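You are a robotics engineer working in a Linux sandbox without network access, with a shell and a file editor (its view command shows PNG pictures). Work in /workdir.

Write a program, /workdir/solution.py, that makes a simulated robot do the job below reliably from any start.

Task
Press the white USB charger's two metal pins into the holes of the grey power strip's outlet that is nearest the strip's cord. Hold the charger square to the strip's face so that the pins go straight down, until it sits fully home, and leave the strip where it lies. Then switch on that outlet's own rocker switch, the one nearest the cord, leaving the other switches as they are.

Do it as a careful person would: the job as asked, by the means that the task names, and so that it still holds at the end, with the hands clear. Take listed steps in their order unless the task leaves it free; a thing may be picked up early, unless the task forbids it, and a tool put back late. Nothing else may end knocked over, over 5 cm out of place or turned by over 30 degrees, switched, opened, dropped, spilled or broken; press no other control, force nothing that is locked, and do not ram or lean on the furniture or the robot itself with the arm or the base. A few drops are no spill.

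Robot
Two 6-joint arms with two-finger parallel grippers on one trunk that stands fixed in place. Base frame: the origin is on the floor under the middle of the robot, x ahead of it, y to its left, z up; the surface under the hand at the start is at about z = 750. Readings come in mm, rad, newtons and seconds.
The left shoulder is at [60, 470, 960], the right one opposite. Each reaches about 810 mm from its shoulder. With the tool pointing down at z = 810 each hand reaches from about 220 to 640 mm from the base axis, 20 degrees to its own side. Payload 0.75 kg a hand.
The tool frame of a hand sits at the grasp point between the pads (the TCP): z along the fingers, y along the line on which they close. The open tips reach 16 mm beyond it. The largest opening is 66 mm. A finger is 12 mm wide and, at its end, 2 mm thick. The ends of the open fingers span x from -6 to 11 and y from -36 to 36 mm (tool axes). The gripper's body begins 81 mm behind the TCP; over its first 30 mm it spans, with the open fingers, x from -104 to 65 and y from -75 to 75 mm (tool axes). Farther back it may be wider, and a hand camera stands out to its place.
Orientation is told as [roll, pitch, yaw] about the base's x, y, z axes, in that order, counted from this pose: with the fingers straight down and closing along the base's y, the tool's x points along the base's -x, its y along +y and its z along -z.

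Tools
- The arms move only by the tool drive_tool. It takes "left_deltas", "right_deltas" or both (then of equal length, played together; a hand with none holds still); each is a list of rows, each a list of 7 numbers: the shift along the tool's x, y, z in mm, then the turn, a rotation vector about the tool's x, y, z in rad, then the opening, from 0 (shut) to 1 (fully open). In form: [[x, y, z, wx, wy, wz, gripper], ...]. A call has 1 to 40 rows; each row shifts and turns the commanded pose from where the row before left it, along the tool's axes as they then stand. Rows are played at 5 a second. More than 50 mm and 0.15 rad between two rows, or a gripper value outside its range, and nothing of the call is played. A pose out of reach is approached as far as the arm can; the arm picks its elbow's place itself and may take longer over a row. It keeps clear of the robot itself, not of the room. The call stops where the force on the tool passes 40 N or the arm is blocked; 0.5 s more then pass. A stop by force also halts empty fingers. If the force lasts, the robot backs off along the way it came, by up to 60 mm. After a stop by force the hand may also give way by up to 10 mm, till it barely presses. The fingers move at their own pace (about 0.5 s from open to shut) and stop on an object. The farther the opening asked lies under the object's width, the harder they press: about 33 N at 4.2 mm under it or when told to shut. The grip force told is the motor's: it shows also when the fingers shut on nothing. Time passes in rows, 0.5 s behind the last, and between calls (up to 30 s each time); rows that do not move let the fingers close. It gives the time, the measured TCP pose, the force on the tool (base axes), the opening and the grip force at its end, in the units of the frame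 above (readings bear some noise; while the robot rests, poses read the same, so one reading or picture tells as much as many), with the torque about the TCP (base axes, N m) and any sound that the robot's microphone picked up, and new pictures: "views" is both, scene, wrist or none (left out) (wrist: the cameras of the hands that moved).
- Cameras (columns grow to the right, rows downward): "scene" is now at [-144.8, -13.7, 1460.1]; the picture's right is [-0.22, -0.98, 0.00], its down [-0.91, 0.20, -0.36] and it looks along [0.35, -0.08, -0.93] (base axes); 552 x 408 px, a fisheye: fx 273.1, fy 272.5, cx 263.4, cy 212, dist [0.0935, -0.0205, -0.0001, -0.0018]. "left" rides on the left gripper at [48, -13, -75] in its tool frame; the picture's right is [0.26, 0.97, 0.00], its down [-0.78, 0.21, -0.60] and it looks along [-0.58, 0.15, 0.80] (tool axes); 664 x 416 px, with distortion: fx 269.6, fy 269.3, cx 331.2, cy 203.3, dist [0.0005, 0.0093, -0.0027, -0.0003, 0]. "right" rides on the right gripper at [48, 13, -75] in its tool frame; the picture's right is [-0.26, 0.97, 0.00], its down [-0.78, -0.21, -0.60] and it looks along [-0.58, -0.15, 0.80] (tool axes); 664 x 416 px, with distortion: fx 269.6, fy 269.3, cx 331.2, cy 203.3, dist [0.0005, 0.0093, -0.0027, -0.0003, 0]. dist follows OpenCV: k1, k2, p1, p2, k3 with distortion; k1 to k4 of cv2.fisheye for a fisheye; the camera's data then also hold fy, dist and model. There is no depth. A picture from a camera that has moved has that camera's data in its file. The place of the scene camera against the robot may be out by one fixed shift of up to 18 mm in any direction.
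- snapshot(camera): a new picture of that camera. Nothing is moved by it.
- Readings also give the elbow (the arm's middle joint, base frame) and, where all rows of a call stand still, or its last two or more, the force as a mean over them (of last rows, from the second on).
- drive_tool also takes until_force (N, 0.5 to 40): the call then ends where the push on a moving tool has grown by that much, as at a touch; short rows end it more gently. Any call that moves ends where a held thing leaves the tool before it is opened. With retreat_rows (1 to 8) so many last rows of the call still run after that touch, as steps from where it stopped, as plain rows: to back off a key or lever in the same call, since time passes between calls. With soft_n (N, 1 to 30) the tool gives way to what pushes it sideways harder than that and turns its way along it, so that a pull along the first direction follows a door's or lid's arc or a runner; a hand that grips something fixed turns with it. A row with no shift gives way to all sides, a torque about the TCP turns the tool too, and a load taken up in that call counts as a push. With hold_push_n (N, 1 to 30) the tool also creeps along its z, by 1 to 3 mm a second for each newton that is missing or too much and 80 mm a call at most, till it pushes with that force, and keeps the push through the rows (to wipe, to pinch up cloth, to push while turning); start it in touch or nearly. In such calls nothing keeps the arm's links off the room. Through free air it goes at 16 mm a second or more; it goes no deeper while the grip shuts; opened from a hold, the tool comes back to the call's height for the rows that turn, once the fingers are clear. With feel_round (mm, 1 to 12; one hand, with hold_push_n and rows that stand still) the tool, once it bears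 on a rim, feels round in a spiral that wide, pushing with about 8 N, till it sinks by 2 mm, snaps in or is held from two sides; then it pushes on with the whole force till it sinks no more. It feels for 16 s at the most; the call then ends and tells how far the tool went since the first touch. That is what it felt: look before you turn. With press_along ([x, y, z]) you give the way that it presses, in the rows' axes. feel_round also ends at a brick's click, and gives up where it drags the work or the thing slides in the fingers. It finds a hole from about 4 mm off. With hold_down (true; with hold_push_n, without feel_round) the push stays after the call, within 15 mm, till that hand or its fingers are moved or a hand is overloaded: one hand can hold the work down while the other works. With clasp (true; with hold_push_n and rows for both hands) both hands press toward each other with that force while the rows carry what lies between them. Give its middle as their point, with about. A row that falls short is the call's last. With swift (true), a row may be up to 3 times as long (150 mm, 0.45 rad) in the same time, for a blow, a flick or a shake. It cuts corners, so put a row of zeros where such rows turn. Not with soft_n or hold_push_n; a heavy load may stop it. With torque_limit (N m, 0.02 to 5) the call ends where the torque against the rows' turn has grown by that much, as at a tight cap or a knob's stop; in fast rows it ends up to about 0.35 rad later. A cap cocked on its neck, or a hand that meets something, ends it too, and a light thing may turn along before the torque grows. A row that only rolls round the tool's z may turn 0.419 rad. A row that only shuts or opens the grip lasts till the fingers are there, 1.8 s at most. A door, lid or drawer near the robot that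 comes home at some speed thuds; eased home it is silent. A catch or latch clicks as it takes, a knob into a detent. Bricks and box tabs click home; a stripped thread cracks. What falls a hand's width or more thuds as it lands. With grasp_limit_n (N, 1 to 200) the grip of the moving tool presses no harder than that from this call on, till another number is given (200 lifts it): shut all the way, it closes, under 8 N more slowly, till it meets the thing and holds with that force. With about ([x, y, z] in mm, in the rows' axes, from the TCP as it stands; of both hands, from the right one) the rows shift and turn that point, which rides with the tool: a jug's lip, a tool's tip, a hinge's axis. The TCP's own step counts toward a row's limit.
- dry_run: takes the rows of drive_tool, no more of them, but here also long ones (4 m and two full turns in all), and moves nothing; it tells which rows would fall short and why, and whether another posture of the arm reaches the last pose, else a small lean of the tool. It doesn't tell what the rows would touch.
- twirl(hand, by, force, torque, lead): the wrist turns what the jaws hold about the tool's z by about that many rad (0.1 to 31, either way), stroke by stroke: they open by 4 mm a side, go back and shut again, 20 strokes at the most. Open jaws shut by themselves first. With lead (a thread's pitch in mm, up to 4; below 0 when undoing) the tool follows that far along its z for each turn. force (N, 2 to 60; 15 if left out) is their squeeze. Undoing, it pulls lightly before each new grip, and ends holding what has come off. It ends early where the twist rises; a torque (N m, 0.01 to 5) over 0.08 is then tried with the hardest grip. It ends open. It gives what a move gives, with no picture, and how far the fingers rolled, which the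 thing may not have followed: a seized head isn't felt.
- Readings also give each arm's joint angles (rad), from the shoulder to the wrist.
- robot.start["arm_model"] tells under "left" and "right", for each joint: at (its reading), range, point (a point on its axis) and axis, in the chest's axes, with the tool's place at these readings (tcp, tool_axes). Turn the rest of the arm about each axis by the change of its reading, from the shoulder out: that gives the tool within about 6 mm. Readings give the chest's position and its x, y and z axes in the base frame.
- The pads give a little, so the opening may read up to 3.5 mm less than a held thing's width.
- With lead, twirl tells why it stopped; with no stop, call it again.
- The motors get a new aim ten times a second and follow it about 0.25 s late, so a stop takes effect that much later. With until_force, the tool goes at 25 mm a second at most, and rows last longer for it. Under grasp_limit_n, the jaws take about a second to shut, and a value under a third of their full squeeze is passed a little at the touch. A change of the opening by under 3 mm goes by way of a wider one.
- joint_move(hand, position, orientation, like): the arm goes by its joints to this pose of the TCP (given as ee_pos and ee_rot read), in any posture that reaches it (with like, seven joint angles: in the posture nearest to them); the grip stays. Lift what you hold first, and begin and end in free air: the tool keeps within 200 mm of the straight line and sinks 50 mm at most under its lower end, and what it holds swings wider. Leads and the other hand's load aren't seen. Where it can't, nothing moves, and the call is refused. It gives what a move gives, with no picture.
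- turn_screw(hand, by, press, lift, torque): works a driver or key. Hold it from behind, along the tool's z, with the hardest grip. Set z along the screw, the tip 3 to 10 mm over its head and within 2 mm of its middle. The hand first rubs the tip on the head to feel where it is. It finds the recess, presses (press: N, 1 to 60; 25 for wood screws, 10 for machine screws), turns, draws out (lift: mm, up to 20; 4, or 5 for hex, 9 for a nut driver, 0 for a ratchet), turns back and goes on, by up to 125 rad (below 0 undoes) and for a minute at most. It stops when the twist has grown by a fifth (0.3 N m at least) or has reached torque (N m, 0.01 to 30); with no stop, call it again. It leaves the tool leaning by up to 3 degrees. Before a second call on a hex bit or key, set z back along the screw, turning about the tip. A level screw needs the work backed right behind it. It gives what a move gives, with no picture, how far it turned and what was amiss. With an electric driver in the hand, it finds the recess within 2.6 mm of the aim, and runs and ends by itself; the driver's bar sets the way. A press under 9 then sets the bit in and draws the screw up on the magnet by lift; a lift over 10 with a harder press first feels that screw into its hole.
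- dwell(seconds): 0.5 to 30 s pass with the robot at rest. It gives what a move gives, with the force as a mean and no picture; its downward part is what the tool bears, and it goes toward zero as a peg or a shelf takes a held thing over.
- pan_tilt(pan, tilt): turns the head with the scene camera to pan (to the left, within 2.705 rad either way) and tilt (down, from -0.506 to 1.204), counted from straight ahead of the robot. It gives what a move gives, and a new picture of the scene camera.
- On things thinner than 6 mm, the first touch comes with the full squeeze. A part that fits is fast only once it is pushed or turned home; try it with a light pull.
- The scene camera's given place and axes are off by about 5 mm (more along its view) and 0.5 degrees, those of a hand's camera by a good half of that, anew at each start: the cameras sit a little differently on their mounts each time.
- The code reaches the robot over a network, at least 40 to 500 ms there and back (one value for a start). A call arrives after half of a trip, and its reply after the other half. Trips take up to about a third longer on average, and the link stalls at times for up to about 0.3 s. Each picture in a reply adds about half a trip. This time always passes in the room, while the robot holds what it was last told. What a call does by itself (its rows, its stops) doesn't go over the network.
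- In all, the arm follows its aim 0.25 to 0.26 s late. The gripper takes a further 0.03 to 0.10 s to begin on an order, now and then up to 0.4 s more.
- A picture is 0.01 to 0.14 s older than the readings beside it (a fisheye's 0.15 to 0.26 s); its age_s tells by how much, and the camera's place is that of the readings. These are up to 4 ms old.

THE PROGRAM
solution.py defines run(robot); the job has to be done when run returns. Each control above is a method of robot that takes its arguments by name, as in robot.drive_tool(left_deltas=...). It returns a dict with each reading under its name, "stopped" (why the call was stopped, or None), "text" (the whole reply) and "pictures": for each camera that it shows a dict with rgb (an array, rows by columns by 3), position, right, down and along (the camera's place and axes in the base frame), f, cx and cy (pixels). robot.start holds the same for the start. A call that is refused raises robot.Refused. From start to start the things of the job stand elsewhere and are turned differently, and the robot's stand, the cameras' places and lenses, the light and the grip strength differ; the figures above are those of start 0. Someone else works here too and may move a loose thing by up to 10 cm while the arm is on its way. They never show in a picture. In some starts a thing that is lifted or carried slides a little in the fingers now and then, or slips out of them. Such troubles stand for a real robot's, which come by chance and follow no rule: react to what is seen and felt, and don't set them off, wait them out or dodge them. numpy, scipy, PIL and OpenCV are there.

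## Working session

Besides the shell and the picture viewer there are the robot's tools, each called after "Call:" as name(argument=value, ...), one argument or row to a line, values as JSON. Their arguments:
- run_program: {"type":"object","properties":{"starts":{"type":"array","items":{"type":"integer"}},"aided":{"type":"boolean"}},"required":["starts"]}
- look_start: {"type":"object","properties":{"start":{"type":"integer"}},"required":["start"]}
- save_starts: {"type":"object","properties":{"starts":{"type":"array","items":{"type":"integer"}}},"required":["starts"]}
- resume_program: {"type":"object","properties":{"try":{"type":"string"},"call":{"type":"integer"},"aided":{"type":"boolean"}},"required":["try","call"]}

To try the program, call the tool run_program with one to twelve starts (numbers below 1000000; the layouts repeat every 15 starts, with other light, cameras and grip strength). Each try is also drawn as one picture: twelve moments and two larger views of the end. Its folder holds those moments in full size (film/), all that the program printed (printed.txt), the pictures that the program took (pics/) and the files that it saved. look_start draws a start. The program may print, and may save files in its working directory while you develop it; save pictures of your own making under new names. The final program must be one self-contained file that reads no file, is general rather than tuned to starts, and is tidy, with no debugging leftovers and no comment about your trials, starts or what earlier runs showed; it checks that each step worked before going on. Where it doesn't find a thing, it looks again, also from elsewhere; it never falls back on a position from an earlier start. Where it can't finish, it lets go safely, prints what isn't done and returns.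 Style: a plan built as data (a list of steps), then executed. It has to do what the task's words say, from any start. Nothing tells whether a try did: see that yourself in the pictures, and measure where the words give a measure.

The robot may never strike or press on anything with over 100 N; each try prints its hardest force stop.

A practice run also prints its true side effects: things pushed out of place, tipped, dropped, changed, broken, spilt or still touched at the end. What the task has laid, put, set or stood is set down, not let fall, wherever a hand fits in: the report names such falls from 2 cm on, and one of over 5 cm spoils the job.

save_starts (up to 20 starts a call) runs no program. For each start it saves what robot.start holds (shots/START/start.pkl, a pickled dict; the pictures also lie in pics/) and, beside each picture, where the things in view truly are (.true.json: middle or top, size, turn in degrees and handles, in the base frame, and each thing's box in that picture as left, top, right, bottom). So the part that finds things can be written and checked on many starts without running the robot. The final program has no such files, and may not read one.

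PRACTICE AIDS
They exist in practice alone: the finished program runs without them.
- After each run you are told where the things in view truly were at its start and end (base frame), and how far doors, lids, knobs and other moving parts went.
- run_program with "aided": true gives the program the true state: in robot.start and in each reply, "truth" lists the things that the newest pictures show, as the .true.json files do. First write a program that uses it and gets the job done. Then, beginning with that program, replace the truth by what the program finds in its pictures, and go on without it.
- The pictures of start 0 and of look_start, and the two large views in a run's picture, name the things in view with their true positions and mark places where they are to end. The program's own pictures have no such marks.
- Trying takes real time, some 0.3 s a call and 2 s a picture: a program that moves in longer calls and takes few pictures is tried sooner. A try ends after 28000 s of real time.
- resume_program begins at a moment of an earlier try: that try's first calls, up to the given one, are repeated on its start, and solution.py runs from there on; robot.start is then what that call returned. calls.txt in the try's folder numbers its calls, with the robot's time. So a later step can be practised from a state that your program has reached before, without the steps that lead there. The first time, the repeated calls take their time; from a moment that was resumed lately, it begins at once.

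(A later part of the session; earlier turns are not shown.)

Call:
run_program(
  starts=[75,76,77,78,79,80,81,82,83,84,85,86],
)

```text
start 75: the program ran to its end; ended at 381 s after 169 calls; force stops 1, the hardest at 40 N; side effects: none; picture: runs/021_start75/film.png
truly, at the start (base frame, mm): USB charger middle [539.0, -43.0, 769.0], turned -163.0 degrees; power strip middle [368.0, 40.0, 766.0], turned 135.0 degrees; fifth outlet switch middle [325.0, -29.0, 784.0], turned to -11.0 degrees (shut -11.0, open 11.0); first outlet switch middle [446.0, 94.0, 784.0], turned to 11.0 degrees (shut -11.0, open 11.0); second outlet switch middle [416.0, 63.0, 784.0], turned to 11.0 degrees (shut -11.0, open 11.0); third outlet switch middle [386.0, 32.0, 784.0], turned to -11.0 degrees (shut -11.0, open 11.0); sealer outlet switch middle [356.0, 2.0, 784.0], turned to 11.0 degrees (shut -11.0, open 11.0); sticky label middle [469.0, -263.0, 752.0], turned -59.0 degrees; backing paper middle [469.0, -263.0, 750.0], turned -59.0 degrees; mix label middle [585.0, 270.0, 750.0], turned -78.0 degrees; backing paper middle [585.0, 270.0, 750.0], turned -78.0 degrees; blue marker pen middle [597.0, -238.0, 822.0], turned -57.0 degrees; mesh pen holder middle [570.0, -266.0, 796.0], turned -86.0 degrees; tart label middle [635.0, 285.0, 750.0], turned -98.0 degrees; backing paper middle [635.0, 285.0, 750.0], turned -98.0 degrees; blue marker cap middle [597.0, -254.0, 768.0], turned -57.0 degrees
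truly, at the end (base frame, mm): USB charger middle [304.0, -6.0, 796.0], turned 136.0 degrees; power strip middle [368.0, 41.0, 766.0], turned 135.0 degrees; fifth outlet switch middle [326.0, -27.0, 784.0], turned to 11.0 degrees (shut -11.0, open 11.0); pillow biscuit middle [409.0, -479.0, 755.0], turned -69.0 degrees; chocolate tart middle [453.0, -482.0, 756.0], turned -72.0 degrees; chocolate tart middle [460.0, -532.0, 766.0], turned -33.0 degrees; biscuit bag middle [507.0, -499.0, 755.0]; sticky label middle [469.0, -263.0, 752.0], turned -59.0 degrees; backing paper middle [469.0, -263.0, 750.0], turned -59.0 degrees; tongs middle [600.0, 475.0, 765.0], turned -84.0 degrees; mesh pen holder middle [570.0, -266.0, 796.0], turned -86.0 degrees; blue marker pen middle [597.0, -238.0, 822.0], turned -57.0 degrees
truly, parts that move: fifth outlet switch turns from -11 (shut) to 11 (open) degrees: -11 at the start, -11 to 11 on the way, 11 at the end; first outlet switch turns from -11 (shut) to 11 (open) degrees: 11 at the start, 11 to 11 on the way, 11 at the end; second outlet switch turns from -11 (shut) to 11 (open) degrees: 11 at the start, 11 to 11 on the way, 11 at the end; third outlet switch turns from -11 (shut) to 11 (open) degrees: -11 at the start, -11 to -11 on the way, -11 at the end; sealer outlet switch turns from -11 (shut) to 11 (open) degrees: 11 at the start, 11 to 11 on the way, 11 at the end; kitchen scale tare button slides from 0 (shut) to 2 (open) mm: -0 at the start, -0 to -0 on the way, -0 at the end

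start 76: the program ran to its end; ended at 366 s after 158 calls; force stops 0; side effects: none; picture: runs/021_start76/film.png
truly, at the start (base frame, mm): USB charger middle [362.0, -120.0, 769.0], turned 85.0 degrees; power strip middle [416.0, -54.0, 766.0], turned 88.0 degrees; fifth outlet switch middle [337.0, -69.0, 784.0], turned to -11.0 degrees (shut -11.0, open 11.0); sealer outlet switch middle [380.0, -71.0, 784.0], turned to 11.0 degrees (shut -11.0, open 11.0); third outlet switch middle [423.0, -72.0, 784.0], turned to -11.0 degrees (shut -11.0, open 11.0); second outlet switch middle [466.0, -74.0, 784.0], turned to 11.0 degrees (shut -11.0, open 11.0); blue marker pen middle [547.0, -238.0, 822.0], turned -57.0 degrees; sticky label middle [419.0, -263.0, 752.0], turned -59.0 degrees; backing paper middle [419.0, -263.0, 750.0], turned -59.0 degrees; mesh pen holder middle [520.0, -266.0, 796.0], turned -86.0 degrees; blue marker cap middle [547.0, -254.0, 768.0], turned -57.0 degrees; mix label middle [535.0, 270.0, 750.0], turned -78.0 degrees; pillow biscuit middle [390.0, -484.0, 767.0], turned 23.0 degrees; pillow biscuit middle [359.0, -479.0, 755.0], turned -69.0 degrees; pillow biscuit middle [377.0, -485.0, 755.0], turned 16.0 degrees; chocolate tart middle [403.0, -482.0, 756.0], turned -72.0 degrees
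truly, at the end (base frame, mm): USB charger middle [338.0, -40.0, 797.0], turned 89.0 degrees; power strip middle [416.0, -54.0, 766.0], turned 88.0 degrees; pillow biscuit middle [390.0, -484.0, 767.0], turned 23.0 degrees; pillow biscuit middle [359.0, -479.0, 755.0], turned -69.0 degrees; pillow biscuit middle [384.0, -506.0, 765.0], turned 32.0 degrees; pillow biscuit middle [377.0, -485.0, 755.0], turned 16.0 degrees; pillow biscuit middle [382.0, -500.0, 755.0], turned 27.0 degrees; pillow biscuit middle [384.0, -517.0, 755.0], turned -3.0 degrees; chocolate tart middle [403.0, -482.0, 756.0], turned -72.0 degrees; chocolate tart middle [410.0, -532.0, 766.0], turned -33.0 degrees; pillow biscuit middle [404.0, -510.0, 755.0], turned 20.0 degrees; pillow biscuit middle [399.0, -536.0, 755.0], turned -68.0 degrees; pillow biscuit middle [421.0, -505.0, 755.0], turned -2.0 degrees; pillow biscuit middle [393.0, -556.0, 755.0], turned -102.0 degrees; pillow biscuit middle [437.0, -496.0, 755.0], turned -52.0 degrees; pillow biscuit middle [434.0, -520.0, 755.0], turned -60.0 degrees
truly, parts that move: fifth outlet switch turns from -11 (shut) to 11 (open) degrees: -11 at the start, -11 to 11 on the way, 11 at the end; sealer outlet switch turns from -11 (shut) to 11 (open) degrees: 11 at the start, 11 to 11 on the way, 11 at the end; third outlet switch turns from -11 (shut) to 11 (open) degrees: -11 at the start, -11 to -11 on the way, -11 at the end; second outlet switch turns from -11 (shut) to 11 (open) degrees: 11 at the start, 11 to 11 on the way, 11 at the end; first outlet switch turns from -11 (shut) to 11 (open) degrees: 11 at the start, 11 to 11 on the way, 11 at the end; sealer arm turns from 0 (shut) to 70 (open) degrees: -0 at the start, -0 to -0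 on the way, -0 at the end

start 77: the program ran to its end; ended at 480 s after 198 calls; force stops 0; side effects: none; picture: runs/021_start77/film.png
truly, at the start (base frame, mm): USB charger middle [377.0, -33.0, 769.0], turned 38.0 degrees; power strip middle [460.0, 79.0, 766.0], turned 69.0 degrees; fifth outlet switch middle [380.0, 90.0, 784.0], turned to -11.0 degrees (shut -11.0, open 11.0); sealer outlet switch middle [420.0, 75.0, 784.0], turned to 11.0 degrees (shut -11.0, open 11.0); blue marker pen middle [547.0, -188.0, 822.0], turned -57.0 degrees; third outlet switch middle [460.0, 60.0, 784.0], turned to -11.0 degrees (shut -11.0, open 11.0); mix label middle [535.0, 320.0, 750.0], turned -78.0 degrees; backing paper middle [535.0, 320.0, 750.0], turned -78.0 degrees; sticky label middle [419.0, -213.0, 752.0], turned -59.0 degrees; backing paper middle [419.0, -213.0, 750.0], turned -59.0 degrees; second outlet switch middle [500.0, 44.0, 784.0], turned to 11.0 degrees (shut -11.0, open 11.0); mesh pen holder middle [520.0, -216.0, 796.0], turned -86.0 degrees; tart label middle [585.0, 335.0, 750.0], turned -98.0 degrees; backing paper middle [585.0, 335.0, 750.0], turned -98.0 degrees; first outlet switch middle [541.0, 29.0, 784.0], turned to 11.0 degrees (shut -11.0, open 11.0); blue marker cap middle [547.0, -204.0, 768.0], turned -57.0 degrees
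truly, at the end (base frame, mm): USB charger middle [391.0, 118.0, 797.0], turned 69.0 degrees; power strip middle [460.0, 79.0, 766.0], turned 69.0 degrees; fifth outlet switch middle [380.0, 90.0, 784.0], turned to 11.0 degrees (shut -11.0, open 11.0); pillow biscuit middle [384.0, -456.0, 765.0], turned 32.0 degrees; pillow biscuit middle [390.0, -434.0, 767.0], turned 23.0 degrees; pillow biscuit middle [359.0, -429.0, 755.0], turned -69.0 degrees; pillow biscuit middle [377.0, -435.0, 755.0], turned 16.0 degrees; pillow biscuit middle [382.0, -450.0, 755.0], turned 27.0 degrees; pillow biscuit middle [384.0, -467.0, 755.0], turned -3.0 degrees; chocolate tart middle [410.0, -482.0, 766.0], turned -33.0 degrees; chocolate tart middle [404.0, -432.0, 756.0], turned -72.0 degrees; pillow biscuit middle [399.0, -486.0, 755.0], turned -68.0 degrees; pillow biscuit middle [404.0, -460.0, 755.0], turned 20.0 degrees; pillow biscuit middle [394.0, -506.0, 755.0], turned -102.0 degrees; pillow biscuit middle [421.0, -455.0, 755.0], turned -2.0 degrees; pillow biscuit middle [434.0, -470.0, 755.0], turned -60.0 degrees
truly, parts that move: fifth outlet switch turns from -11 (shut) to 11 (open) degrees: -11 at the start, -11 to 11 on the way, 11 at the end; sealer outlet switch turns from -11 (shut) to 11 (open) degrees: 11 at the start, 11 to 11 on the way, 11 at the end; third outlet switch turns from -11 (shut) to 11 (open) degrees: -11 at the start, -11 to -11 on the way, -11 at the end; second outlet switch turns from -11 (shut) to 11 (open) degrees: 11 at the start, 11 to 11 on the way, 11 at the end; first outlet switch turns from -11 (shut) to 11 (open) degrees: 11 at the start, 11 to 11 on the way, 11 at the end; kitchen scale tare button slides from 0 (shut) to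 2 (open) mm: -0 at the start, -0 to -0 on the way, -0 at the end
steer the pins over the holes: the charger has slid too far in the fingers

start 78: the program ran to its end; ended at 363 s after 158 calls; force stops 0; side effects: none; picture: runs/021_start78/film.png
truly, at the start (base frame, mm): USB charger middle [510.0, -93.0, 769.0], turned -143.0 degrees; power strip middle [445.0, 134.0, 766.0], turned 70.0 degrees; fifth outlet switch middle [364.0, 145.0, 784.0], turned to -11.0 degrees (shut -11.0, open 11.0); sealer outlet switch middle [405.0, 130.0, 784.0], turned to 11.0 degrees (shut -11.0, open 11.0); third outlet switch middle [445.0, 115.0, 784.0], turned to -11.0 degrees (shut -11.0, open 11.0); second outlet switch middle [486.0, 100.0, 784.0], turned to 11.0 degrees (shut -11.0, open 11.0); sticky label middle [469.0, -213.0, 752.0], turned -59.0 degrees; backing paper middle [469.0, -213.0, 750.0], turned -59.0 degrees; blue marker pen middle [597.0, -188.0, 822.0], turned -57.0 degrees; mesh pen holder middle [570.0, -216.0, 796.0], turned -86.0 degrees; mix label middle [585.0, 320.0, 750.0], turned -78.0 degrees; backing paper middle [585.0, 320.0, 750.0], turned -78.0 degrees; blue marker cap middle [597.0, -204.0, 768.0], turned -57.0 degrees; tart label middle [635.0, 335.0, 750.0], turned -98.0 degrees; backing paper middle [635.0, 335.0, 750.0], turned -98.0 degrees; pillow biscuit middle [409.0, -429.0, 755.0], turned -69.0 degrees
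truly, at the end (base frame, mm): USB charger middle [375.0, 173.0, 797.0], turned 70.0 degrees; power strip middle [445.0, 134.0, 766.0], turned 70.0 degrees; fifth outlet switch middle [365.0, 145.0, 784.0], turned to 11.0 degrees (shut -11.0, open 11.0); pillow biscuit middle [409.0, -429.0, 755.0], turned -69.0 degrees; pillow biscuit middle [434.0, -456.0, 765.0], turned 32.0 degrees; pillow biscuit middle [440.0, -434.0, 767.0], turned 23.0 degrees; pillow biscuit middle [427.0, -435.0, 755.0], turned 16.0 degrees; pillow biscuit middle [432.0, -450.0, 755.0], turned 27.0 degrees; pillow biscuit middle [434.0, -467.0, 755.0], turned -3.0 degrees; chocolate tart middle [460.0, -482.0, 766.0], turned -33.0 degrees; chocolate tart middle [454.0, -432.0, 756.0], turned -72.0 degrees; pillow biscuit middle [454.0, -460.0, 755.0], turned 20.0 degrees; pillow biscuit middle [449.0, -486.0, 755.0], turned -68.0 degrees; pillow biscuit middle [444.0, -506.0, 755.0], turned -102.0 degrees; pillow biscuit middle [472.0, -455.0, 755.0], turned -2.0 degrees; pillow biscuit middle [484.0, -470.0, 755.0], turned -60.0 degrees
truly, parts that move: fifth outlet switch turns from -11 (shut) to 11 (open) degrees: -11 at the start, -11 to 11 on the way, 11 at the end; sealer outlet switch turns from -11 (shut) to 11 (open) degrees: 11 at the start, 11 to 11 on the way, 11 at the end; third outlet switch turns from -11 (shut) to 11 (open) degrees: -11 at the start, -11 to -11 on the way, -11 at the end; second outlet switch turns from -11 (shut) to 11 (open) degrees: 11 at the start, 11 to 11 on the way, 11 at the end; first outlet switch turns from -11 (shut) to 11 (open) degrees: 11 at the start, 11 to 11 on the way, 11 at the end; kitchen scale tare button slides from 0 (shut)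 to 2 (open) mm: -0 at the start, -0 to -0 on the way, -0 at the end; sealer arm turns from 0 (shut) to 70 (open) degrees: -0 at the start, -0 to -0 on the way, -0 at the end

start 79: the program ran to its end; ended at 342 s after 143 calls; force stops 0; side effects: none; picture: runs/021_start79/film.png
truly, at the start (base frame, mm): USB charger middle [500.0, -36.0, 769.0], turned 6.0 degrees; power strip middle [428.0, 98.0, 766.0], turned 73.0 degrees; fifth outlet switch middle [347.0, 104.0, 784.0], turned to -11.0 degrees (shut -11.0, open 11.0); blue marker pen middle [497.0, -138.0, 822.0], turned -57.0 degrees; mesh pen holder middle [470.0, -166.0, 796.0], turned -86.0 degrees; sticky label middle [369.0, -163.0, 752.0], turned -59.0 degrees; backing paper middle [369.0, -163.0, 750.0], turned -59.0 degrees; sealer outlet switch middle [388.0, 91.0, 784.0], turned to 11.0 degrees (shut -11.0, open 11.0); third outlet switch middle [429.0, 79.0, 784.0], turned to -11.0 degrees (shut -11.0, open 11.0); second outlet switch middle [471.0, 66.0, 784.0], turned to 11.0 degrees (shut -11.0, open 11.0); blue marker cap middle [497.0, -154.0, 768.0], turned -57.0 degrees; first outlet switch middle [512.0, 53.0, 784.0], turned to 11.0 degrees (shut -11.0, open 11.0); pillow biscuit middle [340.0, -384.0, 767.0], turned 23.0 degrees; chocolate tart middle [354.0, -382.0, 756.0], turned -72.0 degrees; pillow biscuit middle [309.0, -379.0, 755.0], turned -69.0 degrees; pillow biscuit middle [327.0, -385.0, 755.0], turned 16.0 degrees
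truly, at the end (base frame, mm): USB charger middle [356.0, 132.0, 797.0], turned 73.0 degrees; power strip middle [428.0, 98.0, 766.0], turned 73.0 degrees; fifth outlet switch middle [348.0, 103.0, 784.0], turned to 11.0 degrees (shut -11.0, open 11.0); pillow biscuit middle [334.0, -406.0, 765.0], turned 32.0 degrees; chocolate tart middle [360.0, -432.0, 766.0], turned -33.0 degrees; pillow biscuit middle [340.0, -384.0, 767.0], turned 23.0 degrees; pillow biscuit middle [344.0, -456.0, 755.0], turned -102.0 degrees; pillow biscuit middle [334.0, -417.0, 755.0], turned -3.0 degrees; pillow biscuit middle [349.0, -436.0, 755.0], turned -68.0 degrees; pillow biscuit middle [332.0, -400.0, 755.0], turned 27.0 degrees; pillow biscuit middle [354.0, -410.0, 755.0], turned 20.0 degrees; pillow biscuit middle [327.0, -385.0, 755.0], turned 16.0 degrees; pillow biscuit middle [309.0, -379.0, 755.0], turned -69.0 degrees; chocolate tart middle [354.0, -382.0, 756.0], turned -72.0 degrees; pillow biscuit middle [372.0, -405.0, 755.0], turned -2.0 degrees; pillow biscuit middle [384.0, -420.0, 755.0], turned -60.0 degrees
truly, parts that move: fifth outlet switch turns from -11 (shut) to 11 (open) degrees: -11 at the start, -11 to 11 on the way, 11 at the end; sealer outlet switch turns from -11 (shut) to 11 (open) degrees: 11 at the start, 11 to 11 on the way, 11 at the end; third outlet switch turns from -11 (shut) to 11 (open) degrees: -11 at the start, -11 to -11 on the way, -11 at the end; second outlet switch turns from -11 (shut) to 11 (open) degrees: 11 at the start, 11 to 11 on the way, 11 at the end; first outlet switch turns from -11 (shut) to 11 (open) degrees: 11 at the start, 11 to 11 on the way, 11 at the end; kitchen scale tare button slides from 0 (shut) to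 2 (open) mm: -0 at the start, -0 to -0 on the way, -0 at the end; sealer arm turns from 0 (shut) to 70 (open) degrees: -0 at the start, -0 to -0 on the way, -0 at the end

start 80: the program ran to its end; ended at 386 s after 168 calls; force stops 0; side effects: none; picture: runs/021_start80/film.png
truly, at the start (base frame, mm): USB charger middle [404.0, -115.0, 769.0], turned -27.0 degrees; power strip middle [440.0, 91.0, 766.0], turned 108.0 degrees; fifth outlet switch middle [370.0, 49.0, 784.0], turned to -11.0 degrees (shut -11.0, open 11.0); sealer outlet switch middle [411.0, 63.0, 784.0], turned to 11.0 degrees (shut -11.0, open 11.0); third outlet switch middle [452.0, 76.0, 784.0], turned to -11.0 degrees (shut -11.0, open 11.0); second outlet switch middle [493.0, 90.0, 784.0], turned to 11.0 degrees (shut -11.0, open 11.0); sticky label middle [469.0, -213.0, 752.0], turned -59.0 degrees; backing paper middle [469.0, -213.0, 750.0], turned -59.0 degrees; first outlet switch middle [534.0, 103.0, 784.0], turned to 11.0 degrees (shut -11.0, open 11.0); blue marker pen middle [597.0, -188.0, 822.0], turned -57.0 degrees; mesh pen holder middle [570.0, -216.0, 796.0], turned -86.0 degrees; blue marker cap middle [597.0, -204.0, 768.0], turned -57.0 degrees; pillow biscuit middle [409.0, -429.0, 755.0], turned -69.0 degrees; pillow biscuit middle [440.0, -434.0, 767.0], turned 23.0 degrees; pillow biscuit middle [427.0, -435.0, 755.0], turned 16.0 degrees; chocolate tart middle [454.0, -432.0, 756.0], turned -72.0 degrees
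truly, at the end (base frame, mm): USB charger middle [360.0, 79.0, 797.0], turned 108.0 degrees; power strip middle [439.0, 92.0, 766.0], turned 108.0 degrees; fifth outlet switch middle [369.0, 50.0, 784.0], turned to 11.0 degrees (shut -11.0, open 11.0); pillow biscuit middle [409.0, -429.0, 755.0], turned -69.0 degrees; pillow biscuit middle [427.0, -435.0, 755.0], turned 16.0 degrees; pillow biscuit middle [432.0, -450.0, 755.0], turned 27.0 degrees; chocolate tart middle [460.0, -482.0, 766.0], turned -33.0 degrees; chocolate tart middle [454.0, -432.0, 756.0], turned -72.0 degrees; biscuit bag middle [507.0, -449.0, 755.0]; sticky label middle [469.0, -213.0, 752.0], turned -59.0 degrees; backing paper middle [469.0, -213.0, 750.0], turned -59.0 degrees; tongs middle [600.0, 525.0, 765.0], turned -84.0 degrees; mix label middle [585.0, 320.0, 750.0], turned -78.0 degrees; backing paper middle [585.0, 320.0, 750.0], turned -78.0 degrees; sealer arm middle [622.0, -703.0, 920.0], turned to -0.0 degrees (shut 0.0, open 70.0); mesh pen holder middle [570.0, -216.0, 796.0], turned -86.0 degrees
truly, parts that move: fifth outlet switch turns from -11 (shut) to 11 (open) degrees: -11 at the start, -11 to 11 on the way, 11 at the end; sealer outlet switch turns from -11 (shut) to 11 (open) degrees: 11 at the start, 11 to 11 on the way, 11 at the end; third outlet switch turns from -11 (shut) to 11 (open) degrees: -11 at the start, -11 to -11 on the way, -11 at the end; second outlet switch turns from -11 (shut) to 11 (open) degrees: 11 at the start, 11 to 11 on the way, 11 at the end; first outlet switch turns from -11 (shut) to 11 (open) degrees: 11 at the start, 11 to 11 on the way, 11 at the end; kitchen scale tare button slides from 0 (shut) to 2 (open) mm: -0 at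 the start, -0 to -0 on the way, -0 at the end; sealer arm turns from 0 (shut) to 70 (open) degrees: -0 at the start, -0 to -0 on the way, -0 at the end

start 81: the program ran to its end; ended at 572 s after 239 calls; force stops 0; side effects: none; picture: runs/021_start81/film.png
truly, at the start (base frame, mm): USB charger middle [328.0, -20.0, 769.0], turned -119.0 degrees; power strip middle [352.0, 202.0, 766.0], turned 37.0 degrees; fifth outlet switch middle [290.0, 255.0, 784.0], turned to -11.0 degrees (shut -11.0, open 11.0); first outlet switch middle [393.0, 116.0, 784.0], turned to 11.0 degrees (shut -11.0, open 11.0); second outlet switch middle [367.0, 151.0, 784.0], turned to 11.0 degrees (shut -11.0, open 11.0); third outlet switch middle [342.0, 186.0, 784.0], turned to -11.0 degrees (shut -11.0, open 11.0); blue marker pen middle [547.0, -138.0, 822.0], turned -57.0 degrees; sticky label middle [419.0, -163.0, 752.0], turned -59.0 degrees; backing paper middle [419.0, -163.0, 750.0], turned -59.0 degrees; sealer outlet switch middle [316.0, 220.0, 784.0], turned to 11.0 degrees (shut -11.0, open 11.0); mesh pen holder middle [520.0, -166.0, 796.0], turned -86.0 degrees; blue marker cap middle [547.0, -154.0, 768.0], turned -57.0 degrees; mix label middle [535.0, 370.0, 750.0], turned -78.0 degrees; backing paper middle [535.0, 370.0, 750.0], turned -78.0 degrees; pillow biscuit middle [359.0, -379.0, 755.0], turned -69.0 degrees; pillow biscuit middle [390.0, -384.0, 767.0], turned 23.0 degrees
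truly, at the end (base frame, mm): USB charger middle [315.0, 272.0, 797.0], turned 36.0 degrees; power strip middle [352.0, 201.0, 766.0], turned 37.0 degrees; fifth outlet switch middle [291.0, 254.0, 784.0], turned to 11.0 degrees (shut -11.0, open 11.0); pillow biscuit middle [384.0, -406.0, 765.0], turned 32.0 degrees; pillow biscuit middle [390.0, -384.0, 767.0], turned 23.0 degrees; chocolate tart middle [410.0, -432.0, 766.0], turned -33.0 degrees; pillow biscuit middle [384.0, -417.0, 755.0], turned -3.0 degrees; pillow biscuit middle [359.0, -379.0, 755.0], turned -69.0 degrees; pillow biscuit middle [394.0, -456.0, 755.0], turned -102.0 degrees; pillow biscuit middle [382.0, -400.0, 755.0], turned 27.0 degrees; pillow biscuit middle [399.0, -436.0, 755.0], turned -68.0 degrees; pillow biscuit middle [377.0, -385.0, 755.0], turned 16.0 degrees; pillow biscuit middle [404.0, -410.0, 755.0], turned 20.0 degrees; chocolate tart middle [404.0, -382.0, 756.0], turned -72.0 degrees; pillow biscuit middle [422.0, -405.0, 755.0], turned -2.0 degrees; pillow biscuit middle [434.0, -420.0, 755.0], turned -60.0 degrees
truly, parts that move: fifth outlet switch turns from -11 (shut) to 11 (open) degrees: -11 at the start, -11 to 11 on the way, 11 at the end; first outlet switch turns from -11 (shut) to 11 (open) degrees: 11 at the start, 11 to 11 on the way, 11 at the end; second outlet switch turns from -11 (shut) to 11 (open) degrees: 11 at the start, 11 to 11 on the way, 11 at the end; third outlet switch turns from -11 (shut) to 11 (open) degrees: -11 at the start, -11 to -11 on the way, -11 at the end; sealer outlet switch turns from -11 (shut) to 11 (open) degrees: 11 at the start, 11 to 11 on the way, 11 at the end; sealer arm turns from 0 (shut) to 70 (open) degrees: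 -0 at the start, -0 to -0 on the way, -0 at the end; kitchen scale tare button slides from 0 (shut) to 2 (open) mm: -0 at the start, -0 to -0 on the way, -0 at the end
steer the pins over the holes: the charger has slid too far in the fingers
bring it to the outlet: the charger has slid too far in the fingers

start 82: the program ran to its end; ended at 317 s after 126 calls; force stops 0; side effects: none; picture: runs/021_start82/film.png
truly, at the start (base frame, mm): USB charger middle [368.0, -25.0, 769.0], turned 137.0 degrees; power strip middle [382.0, 106.0, 766.0], turned 115.0 degrees; fifth outlet switch middle [318.0, 56.0, 784.0], turned to -11.0 degrees (shut -11.0, open 11.0); blue marker pen middle [497.0, -188.0, 822.0], turned -57.0 degrees; third outlet switch middle [396.0, 93.0, 784.0], turned to -11.0 degrees (shut -11.0, open 11.0); second outlet switch middle [435.0, 111.0, 784.0], turned to 11.0 degrees (shut -11.0, open 11.0); sealer outlet switch middle [357.0, 74.0, 784.0], turned to 11.0 degrees (shut -11.0, open 11.0); sticky label middle [369.0, -213.0, 752.0], turned -59.0 degrees; backing paper middle [369.0, -213.0, 750.0], turned -59.0 degrees; first outlet switch middle [474.0, 130.0, 784.0], turned to 11.0 degrees (shut -11.0, open 11.0); mesh pen holder middle [470.0, -216.0, 796.0], turned -86.0 degrees; mix label middle [485.0, 320.0, 750.0], turned -78.0 degrees; backing paper middle [485.0, 320.0, 750.0], turned -78.0 degrees; tart label middle [535.0, 335.0, 750.0], turned -98.0 degrees; backing paper middle [535.0, 335.0, 750.0], turned -98.0 degrees; pillow biscuit middle [340.0, -434.0, 767.0], turned 23.0 degrees
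truly, at the end (base frame, mm): USB charger middle [305.0, 84.0, 797.0], turned 115.0 degrees; power strip middle [381.0, 106.0, 766.0], turned 115.0 degrees; fifth outlet switch middle [318.0, 57.0, 784.0], turned to 11.0 degrees (shut -11.0, open 11.0); pillow biscuit middle [340.0, -434.0, 767.0], turned 23.0 degrees; pillow biscuit middle [334.0, -456.0, 765.0], turned 32.0 degrees; chocolate tart middle [360.0, -482.0, 766.0], turned -33.0 degrees; pillow biscuit middle [309.0, -429.0, 755.0], turned -69.0 degrees; pillow biscuit middle [327.0, -435.0, 755.0], turned 16.0 degrees; pillow biscuit middle [332.0, -450.0, 755.0], turned 27.0 degrees; pillow biscuit middle [334.0, -467.0, 755.0], turned -3.0 degrees; chocolate tart middle [354.0, -432.0, 756.0], turned -72.0 degrees; pillow biscuit middle [354.0, -460.0, 755.0], turned 20.0 degrees; pillow biscuit middle [349.0, -486.0, 755.0], turned -68.0 degrees; pillow biscuit middle [344.0, -506.0, 755.0], turned -102.0 degrees; pillow biscuit middle [372.0, -455.0, 755.0], turned -2.0 degrees; pillow biscuit middle [384.0, -470.0, 755.0], turned -60.0 degrees
truly, parts that move: fifth outlet switch turns from -11 (shut) to 11 (open) degrees: -11 at the start, -11 to 11 on the way, 11 at the end; third outlet switch turns from -11 (shut) to 11 (open) degrees: -11 at the start, -11 to -11 on the way, -11 at the end; second outlet switch turns from -11 (shut) to 11 (open) degrees: 11 at the start, 11 to 11 on the way, 11 at the end; sealer outlet switch turns from -11 (shut) to 11 (open) degrees: 11 at the start, 11 to 11 on the way, 11 at the end; first outlet switch turns from -11 (shut) to 11 (open) degrees: 11 at the start, 11 to 11 on the way, 11 at the end; kitchen scale tare button slides from 0 (shut)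 to 2 (open) mm: -0 at the start, -0 to -0 on the way, -0 at the end; sealer arm turns from 0 (shut) to 70 (open) degrees: -0 at the start, -0 to -0 on the way, -0 at the end

start 83: the program ran to its end; ended at 379 s after 154 calls; force stops 0; side effects: none; picture: runs/021_start83/film.png
truly, at the start (base frame, mm): USB charger middle [346.0, -149.0, 769.0], turned -169.0 degrees; power strip middle [389.0, 135.0, 766.0], turned 119.0 degrees; fifth outlet switch middle [328.0, 81.0, 784.0], turned to -11.0 degrees (shut -11.0, open 11.0); sealer outlet switch middle [366.0, 102.0, 784.0], turned to 11.0 degrees (shut -11.0, open 11.0); blue marker pen middle [547.0, -238.0, 822.0], turned -57.0 degrees; third outlet switch middle [403.0, 122.0, 784.0], turned to -11.0 degrees (shut -11.0, open 11.0); sticky label middle [419.0, -263.0, 752.0], turned -59.0 degrees; backing paper middle [419.0, -263.0, 750.0], turned -59.0 degrees; mesh pen holder middle [520.0, -266.0, 796.0], turned -86.0 degrees; second outlet switch middle [441.0, 143.0, 784.0], turned to 11.0 degrees (shut -11.0, open 11.0); blue marker cap middle [547.0, -254.0, 768.0], turned -57.0 degrees; first outlet switch middle [479.0, 164.0, 784.0], turned to 11.0 degrees (shut -11.0, open 11.0)
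truly, at the end (base frame, mm): USB charger middle [313.0, 109.0, 797.0], turned 118.0 degrees; power strip middle [388.0, 136.0, 766.0], turned 118.0 degrees; fifth outlet switch middle [327.0, 83.0, 784.0], turned to 11.0 degrees (shut -11.0, open 11.0); pillow biscuit middle [390.0, -484.0, 767.0], turned 23.0 degrees; pillow biscuit middle [359.0, -479.0, 755.0], turned -69.0 degrees; pillow biscuit middle [384.0, -506.0, 765.0], turned 32.0 degrees; pillow biscuit middle [377.0, -485.0, 755.0], turned 16.0 degrees; pillow biscuit middle [382.0, -500.0, 755.0], turned 27.0 degrees; pillow biscuit middle [384.0, -517.0, 755.0], turned -3.0 degrees; chocolate tart middle [404.0, -482.0, 756.0], turned -72.0 degrees; chocolate tart middle [410.0, -532.0, 766.0], turned -33.0 degrees; pillow biscuit middle [404.0, -510.0, 755.0], turned 20.0 degrees; pillow biscuit middle [399.0, -536.0, 755.0], turned -68.0 degrees; pillow biscuit middle [422.0, -505.0, 755.0], turned -2.0 degrees; pillow biscuit middle [394.0, -556.0, 755.0], turned -102.0 degrees; pillow biscuit middle [437.0, -496.0, 755.0], turned -52.0 degrees
truly, parts that move: fifth outlet switch turns from -11 (shut) to 11 (open) degrees: -11 at the start, -11 to 11 on the way, 11 at the end; sealer outlet switch turns from -11 (shut) to 11 (open) degrees: 11 at the start, 11 to 11 on the way, 11 at the end; third outlet switch turns from -11 (shut) to 11 (open) degrees: -11 at the start, -11 to -11 on the way, -11 at the end; second outlet switch turns from -11 (shut) to 11 (open) degrees: 11 at the start, 11 to 11 on the way, 11 at the end; first outlet switch turns from -11 (shut) to 11 (open) degrees: 11 at the start, 11 to 11 on the way, 11 at the end; kitchen scale tare button slides from 0 (shut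) to 2 (open) mm: -0 at the start, -0 to -0 on the way, -0 at the end

start 84: the program ran to its end; ended at 375 s after 169 calls; force stops 0; side effects: none; picture: runs/021_start84/film.png
truly, at the start (base frame, mm): USB charger middle [606.0, -91.0, 769.0], turned 64.0 degrees; power strip middle [426.0, 35.0, 766.0], turned 106.0 degrees; fifth outlet switch middle [355.0, -5.0, 784.0], turned to -11.0 degrees (shut -11.0, open 11.0); sticky label middle [469.0, -263.0, 752.0], turned -59.0 degrees; backing paper middle [469.0, -263.0, 750.0], turned -59.0 degrees; blue marker pen middle [597.0, -238.0, 822.0], turned -57.0 degrees; mesh pen holder middle [570.0, -266.0, 796.0], turned -86.0 degrees; sealer outlet switch middle [397.0, 8.0, 784.0], turned to 11.0 degrees (shut -11.0, open 11.0); third outlet switch middle [438.0, 20.0, 784.0], turned to -11.0 degrees (shut -11.0, open 11.0); blue marker cap middle [597.0, -254.0, 768.0], turned -57.0 degrees; second outlet switch middle [479.0, 32.0, 784.0], turned to 11.0 degrees (shut -11.0, open 11.0); pillow biscuit middle [409.0, -479.0, 755.0], turned -69.0 degrees; pillow biscuit middle [440.0, -484.0, 767.0], turned 23.0 degrees; first outlet switch middle [521.0, 44.0, 784.0], turned to 11.0 degrees (shut -11.0, open 11.0); pillow biscuit middle [427.0, -485.0, 755.0], turned 16.0 degrees; chocolate tart middle [453.0, -482.0, 756.0], turned -72.0 degrees
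truly, at the end (base frame, mm): USB charger middle [346.0, 24.0, 797.0], turned 106.0 degrees; power strip middle [425.0, 35.0, 766.0], turned 106.0 degrees; fifth outlet switch middle [355.0, -4.0, 784.0], turned to 11.0 degrees (shut -11.0, open 11.0); pillow biscuit middle [409.0, -479.0, 755.0], turned -69.0 degrees; chocolate tart middle [453.0, -482.0, 756.0], turned -72.0 degrees; chocolate tart middle [460.0, -532.0, 766.0], turned -33.0 degrees; biscuit bag middle [507.0, -499.0, 755.0]; sticky label middle [469.0, -263.0, 752.0], turned -59.0 degrees; backing paper middle [469.0, -263.0, 750.0], turned -59.0 degrees; tongs middle [600.0, 475.0, 765.0], turned -84.0 degrees; mesh pen holder middle [570.0, -266.0, 796.0], turned -86.0 degrees; blue marker pen middle [597.0, -238.0, 822.0], turned -57.0 degrees; mix label middle [585.0, 270.0, 750.0], turned -78.0 degrees; backing paper middle [585.0, 270.0, 750.0], turned -78.0 degrees
truly, parts that move: fifth outlet switch turns from -11 (shut) to 11 (open) degrees: -11 at the start, -11 to 11 on the way, 11 at the end; sealer outlet switch turns from -11 (shut) to 11 (open) degrees: 11 at the start, 11 to 11 on the way, 11 at the end; third outlet switch turns from -11 (shut) to 11 (open) degrees: -11 at the start, -11 to -11 on the way, -11 at the end; second outlet switch turns from -11 (shut) to 11 (open) degrees: 11 at the start, 11 to 11 on the way, 11 at the end; first outlet switch turns from -11 (shut) to 11 (open) degrees: 11 at the start, 11 to 11 on the way, 11 at the end; kitchen scale tare button slides from 0 (shut) to 2 (open) mm: -0 at the start, -0 to -0 on the way, -0 at the end

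start 85: the program ran to its end; ended at 410 s after 172 calls; force stops 0; side effects: none; picture: runs/021_start85/film.png
truly, at the start (base frame, mm): USB charger middle [478.0, -128.0, 769.0], turned -62.0 degrees; power strip middle [369.0, 33.0, 766.0], turned 102.0 degrees; second outlet switch middle [422.0, 26.0, 784.0], turned to 11.0 degrees (shut -11.0, open 11.0); third outlet switch middle [380.0, 17.0, 784.0], turned to -11.0 degrees (shut -11.0, open 11.0); first outlet switch middle [464.0, 35.0, 784.0], turned to 11.0 degrees (shut -11.0, open 11.0); sealer outlet switch middle [338.0, 8.0, 784.0], turned to 11.0 degrees (shut -11.0, open 11.0); sticky label middle [469.0, -213.0, 752.0], turned -59.0 degrees; backing paper middle [469.0, -213.0, 750.0], turned -59.0 degrees; blue marker pen middle [597.0, -188.0, 822.0], turned -57.0 degrees; mesh pen holder middle [570.0, -216.0, 796.0], turned -86.0 degrees; blue marker cap middle [597.0, -204.0, 768.0], turned -57.0 degrees; tart label middle [635.0, 335.0, 750.0], turned -98.0 degrees; pillow biscuit middle [409.0, -429.0, 755.0], turned -69.0 degrees; pillow biscuit middle [440.0, -434.0, 767.0], turned 23.0 degrees; pillow biscuit middle [427.0, -435.0, 755.0], turned 16.0 degrees; chocolate tart middle [454.0, -432.0, 756.0], turned -72.0 degrees
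truly, at the end (base frame, mm): USB charger middle [290.0, 28.0, 797.0], turned 103.0 degrees; power strip middle [370.0, 33.0, 766.0], turned 102.0 degrees; fifth outlet switch middle [296.0, -1.0, 784.0], turned to 11.0 degrees (shut -11.0, open 11.0); pillow biscuit middle [409.0, -429.0, 755.0], turned -69.0 degrees; pillow biscuit middle [427.0, -435.0, 755.0], turned 16.0 degrees; chocolate tart middle [460.0, -482.0, 766.0], turned -33.0 degrees; chocolate tart middle [454.0, -432.0, 756.0], turned -72.0 degrees; biscuit bag middle [507.0, -449.0, 755.0]; sticky label middle [469.0, -213.0, 752.0], turned -59.0 degrees; backing paper middle [469.0, -213.0, 750.0], turned -59.0 degrees; tongs middle [600.0, 526.0, 765.0], turned -84.0 degrees; mix label middle [585.0, 320.0, 750.0], turned -78.0 degrees; sealer arm middle [622.0, -703.0, 920.0], turned to -0.0 degrees (shut 0.0, open 70.0); mesh pen holder middle [570.0, -216.0, 796.0], turned -86.0 degrees; blue marker pen middle [597.0, -188.0, 822.0], turned -57.0 degrees
truly, parts that move: second outlet switch turns from -11 (shut) to 11 (open) degrees: 11 at the start, 11 to 11 on the way, 11 at the end; third outlet switch turns from -11 (shut) to 11 (open) degrees: -11 at the start, -11 to -11 on the way, -11 at the end; first outlet switch turns from -11 (shut) to 11 (open) degrees: 11 at the start, 11 to 11 on the way, 11 at the end; sealer outlet switch turns from -11 (shut) to 11 (open) degrees: 11 at the start, 11 to 11 on the way, 11 at the end; fifth outlet switch turns from -11 (shut) to 11 (open) degrees: -11 at the start, -11 to 11 on the way, 11 at the end; sealer arm turns from 0 (shut) to 70 (open) degrees: -0 at the start, -0 to -0 on the way, -0 at the end

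start 86: the program ran to its end; ended at 341 s after 151 calls; force stops 0; side effects: none; picture: runs/021_start86/film.png
truly, at the start (base frame, mm): USB charger middle [359.0, -135.0, 769.0], turned 178.0 degrees; power strip middle [522.0, -51.0, 766.0], turned 85.0 degrees; sticky label middle [469.0, -263.0, 752.0], turned -59.0 degrees; backing paper middle [469.0, -263.0, 750.0], turned -59.0 degrees; blue marker pen middle [597.0, -238.0, 822.0], turned -57.0 degrees; mesh pen holder middle [570.0, -266.0, 796.0], turned -86.0 degrees; second outlet switch middle [570.0, -74.0, 784.0], turned to 11.0 degrees (shut -11.0, open 11.0); blue marker cap middle [597.0, -254.0, 768.0], turned -57.0 degrees; first outlet switch middle [613.0, -78.0, 784.0], turned to 11.0 degrees (shut -11.0, open 11.0)
truly, at the end (base frame, mm): USB charger middle [444.0, -32.0, 797.0], turned 85.0 degrees; power strip middle [522.0, -51.0, 766.0], turned 85.0 degrees; pillow biscuit middle [409.0, -479.0, 755.0], turned -69.0 degrees; pillow biscuit middle [440.0, -484.0, 767.0], turned 23.0 degrees; pillow biscuit middle [434.0, -506.0, 765.0], turned 32.0 degrees; pillow biscuit middle [427.0, -485.0, 755.0], turned 16.0 degrees; pillow biscuit middle [432.0, -500.0, 755.0], turned 27.0 degrees; pillow biscuit middle [434.0, -517.0, 755.0], turned -3.0 degrees; chocolate tart middle [453.0, -482.0, 756.0], turned -72.0 degrees; chocolate tart middle [460.0, -532.0, 766.0], turned -33.0 degrees; pillow biscuit middle [454.0, -510.0, 755.0], turned 20.0 degrees; pillow biscuit middle [449.0, -536.0, 755.0], turned -68.0 degrees; pillow biscuit middle [443.0, -556.0, 755.0], turned -102.0 degrees; pillow biscuit middle [471.0, -505.0, 755.0], turned -2.0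 degrees; pillow biscuit middle [487.0, -496.0, 755.0], turned -52.0 degrees; pillow biscuit middle [484.0, -520.0, 755.0], turned -60.0 degrees
truly, parts that move: second outlet switch turns from -11 (shut) to 11 (open) degrees: 11 at the start, 11 to 11 on the way, 11 at the end; first outlet switch turns from -11 (shut) to 11 (open) degrees: 11 at the start, 11 to 11 on the way, 11 at the end; sealer outlet switch turns from -11 (shut) to 11 (open) degrees: 11 at the start, 11 to 11 on the way, 11 at the end; third outlet switch turns from -11 (shut) to 11 (open) degrees: -11 at the start, -11 to -11 on the way, -11 at the end; fifth outlet switch turns from -11 (shut) to 11 (open) degrees: -11 at the start, -11 to 11 on the way, 11 at the end
```

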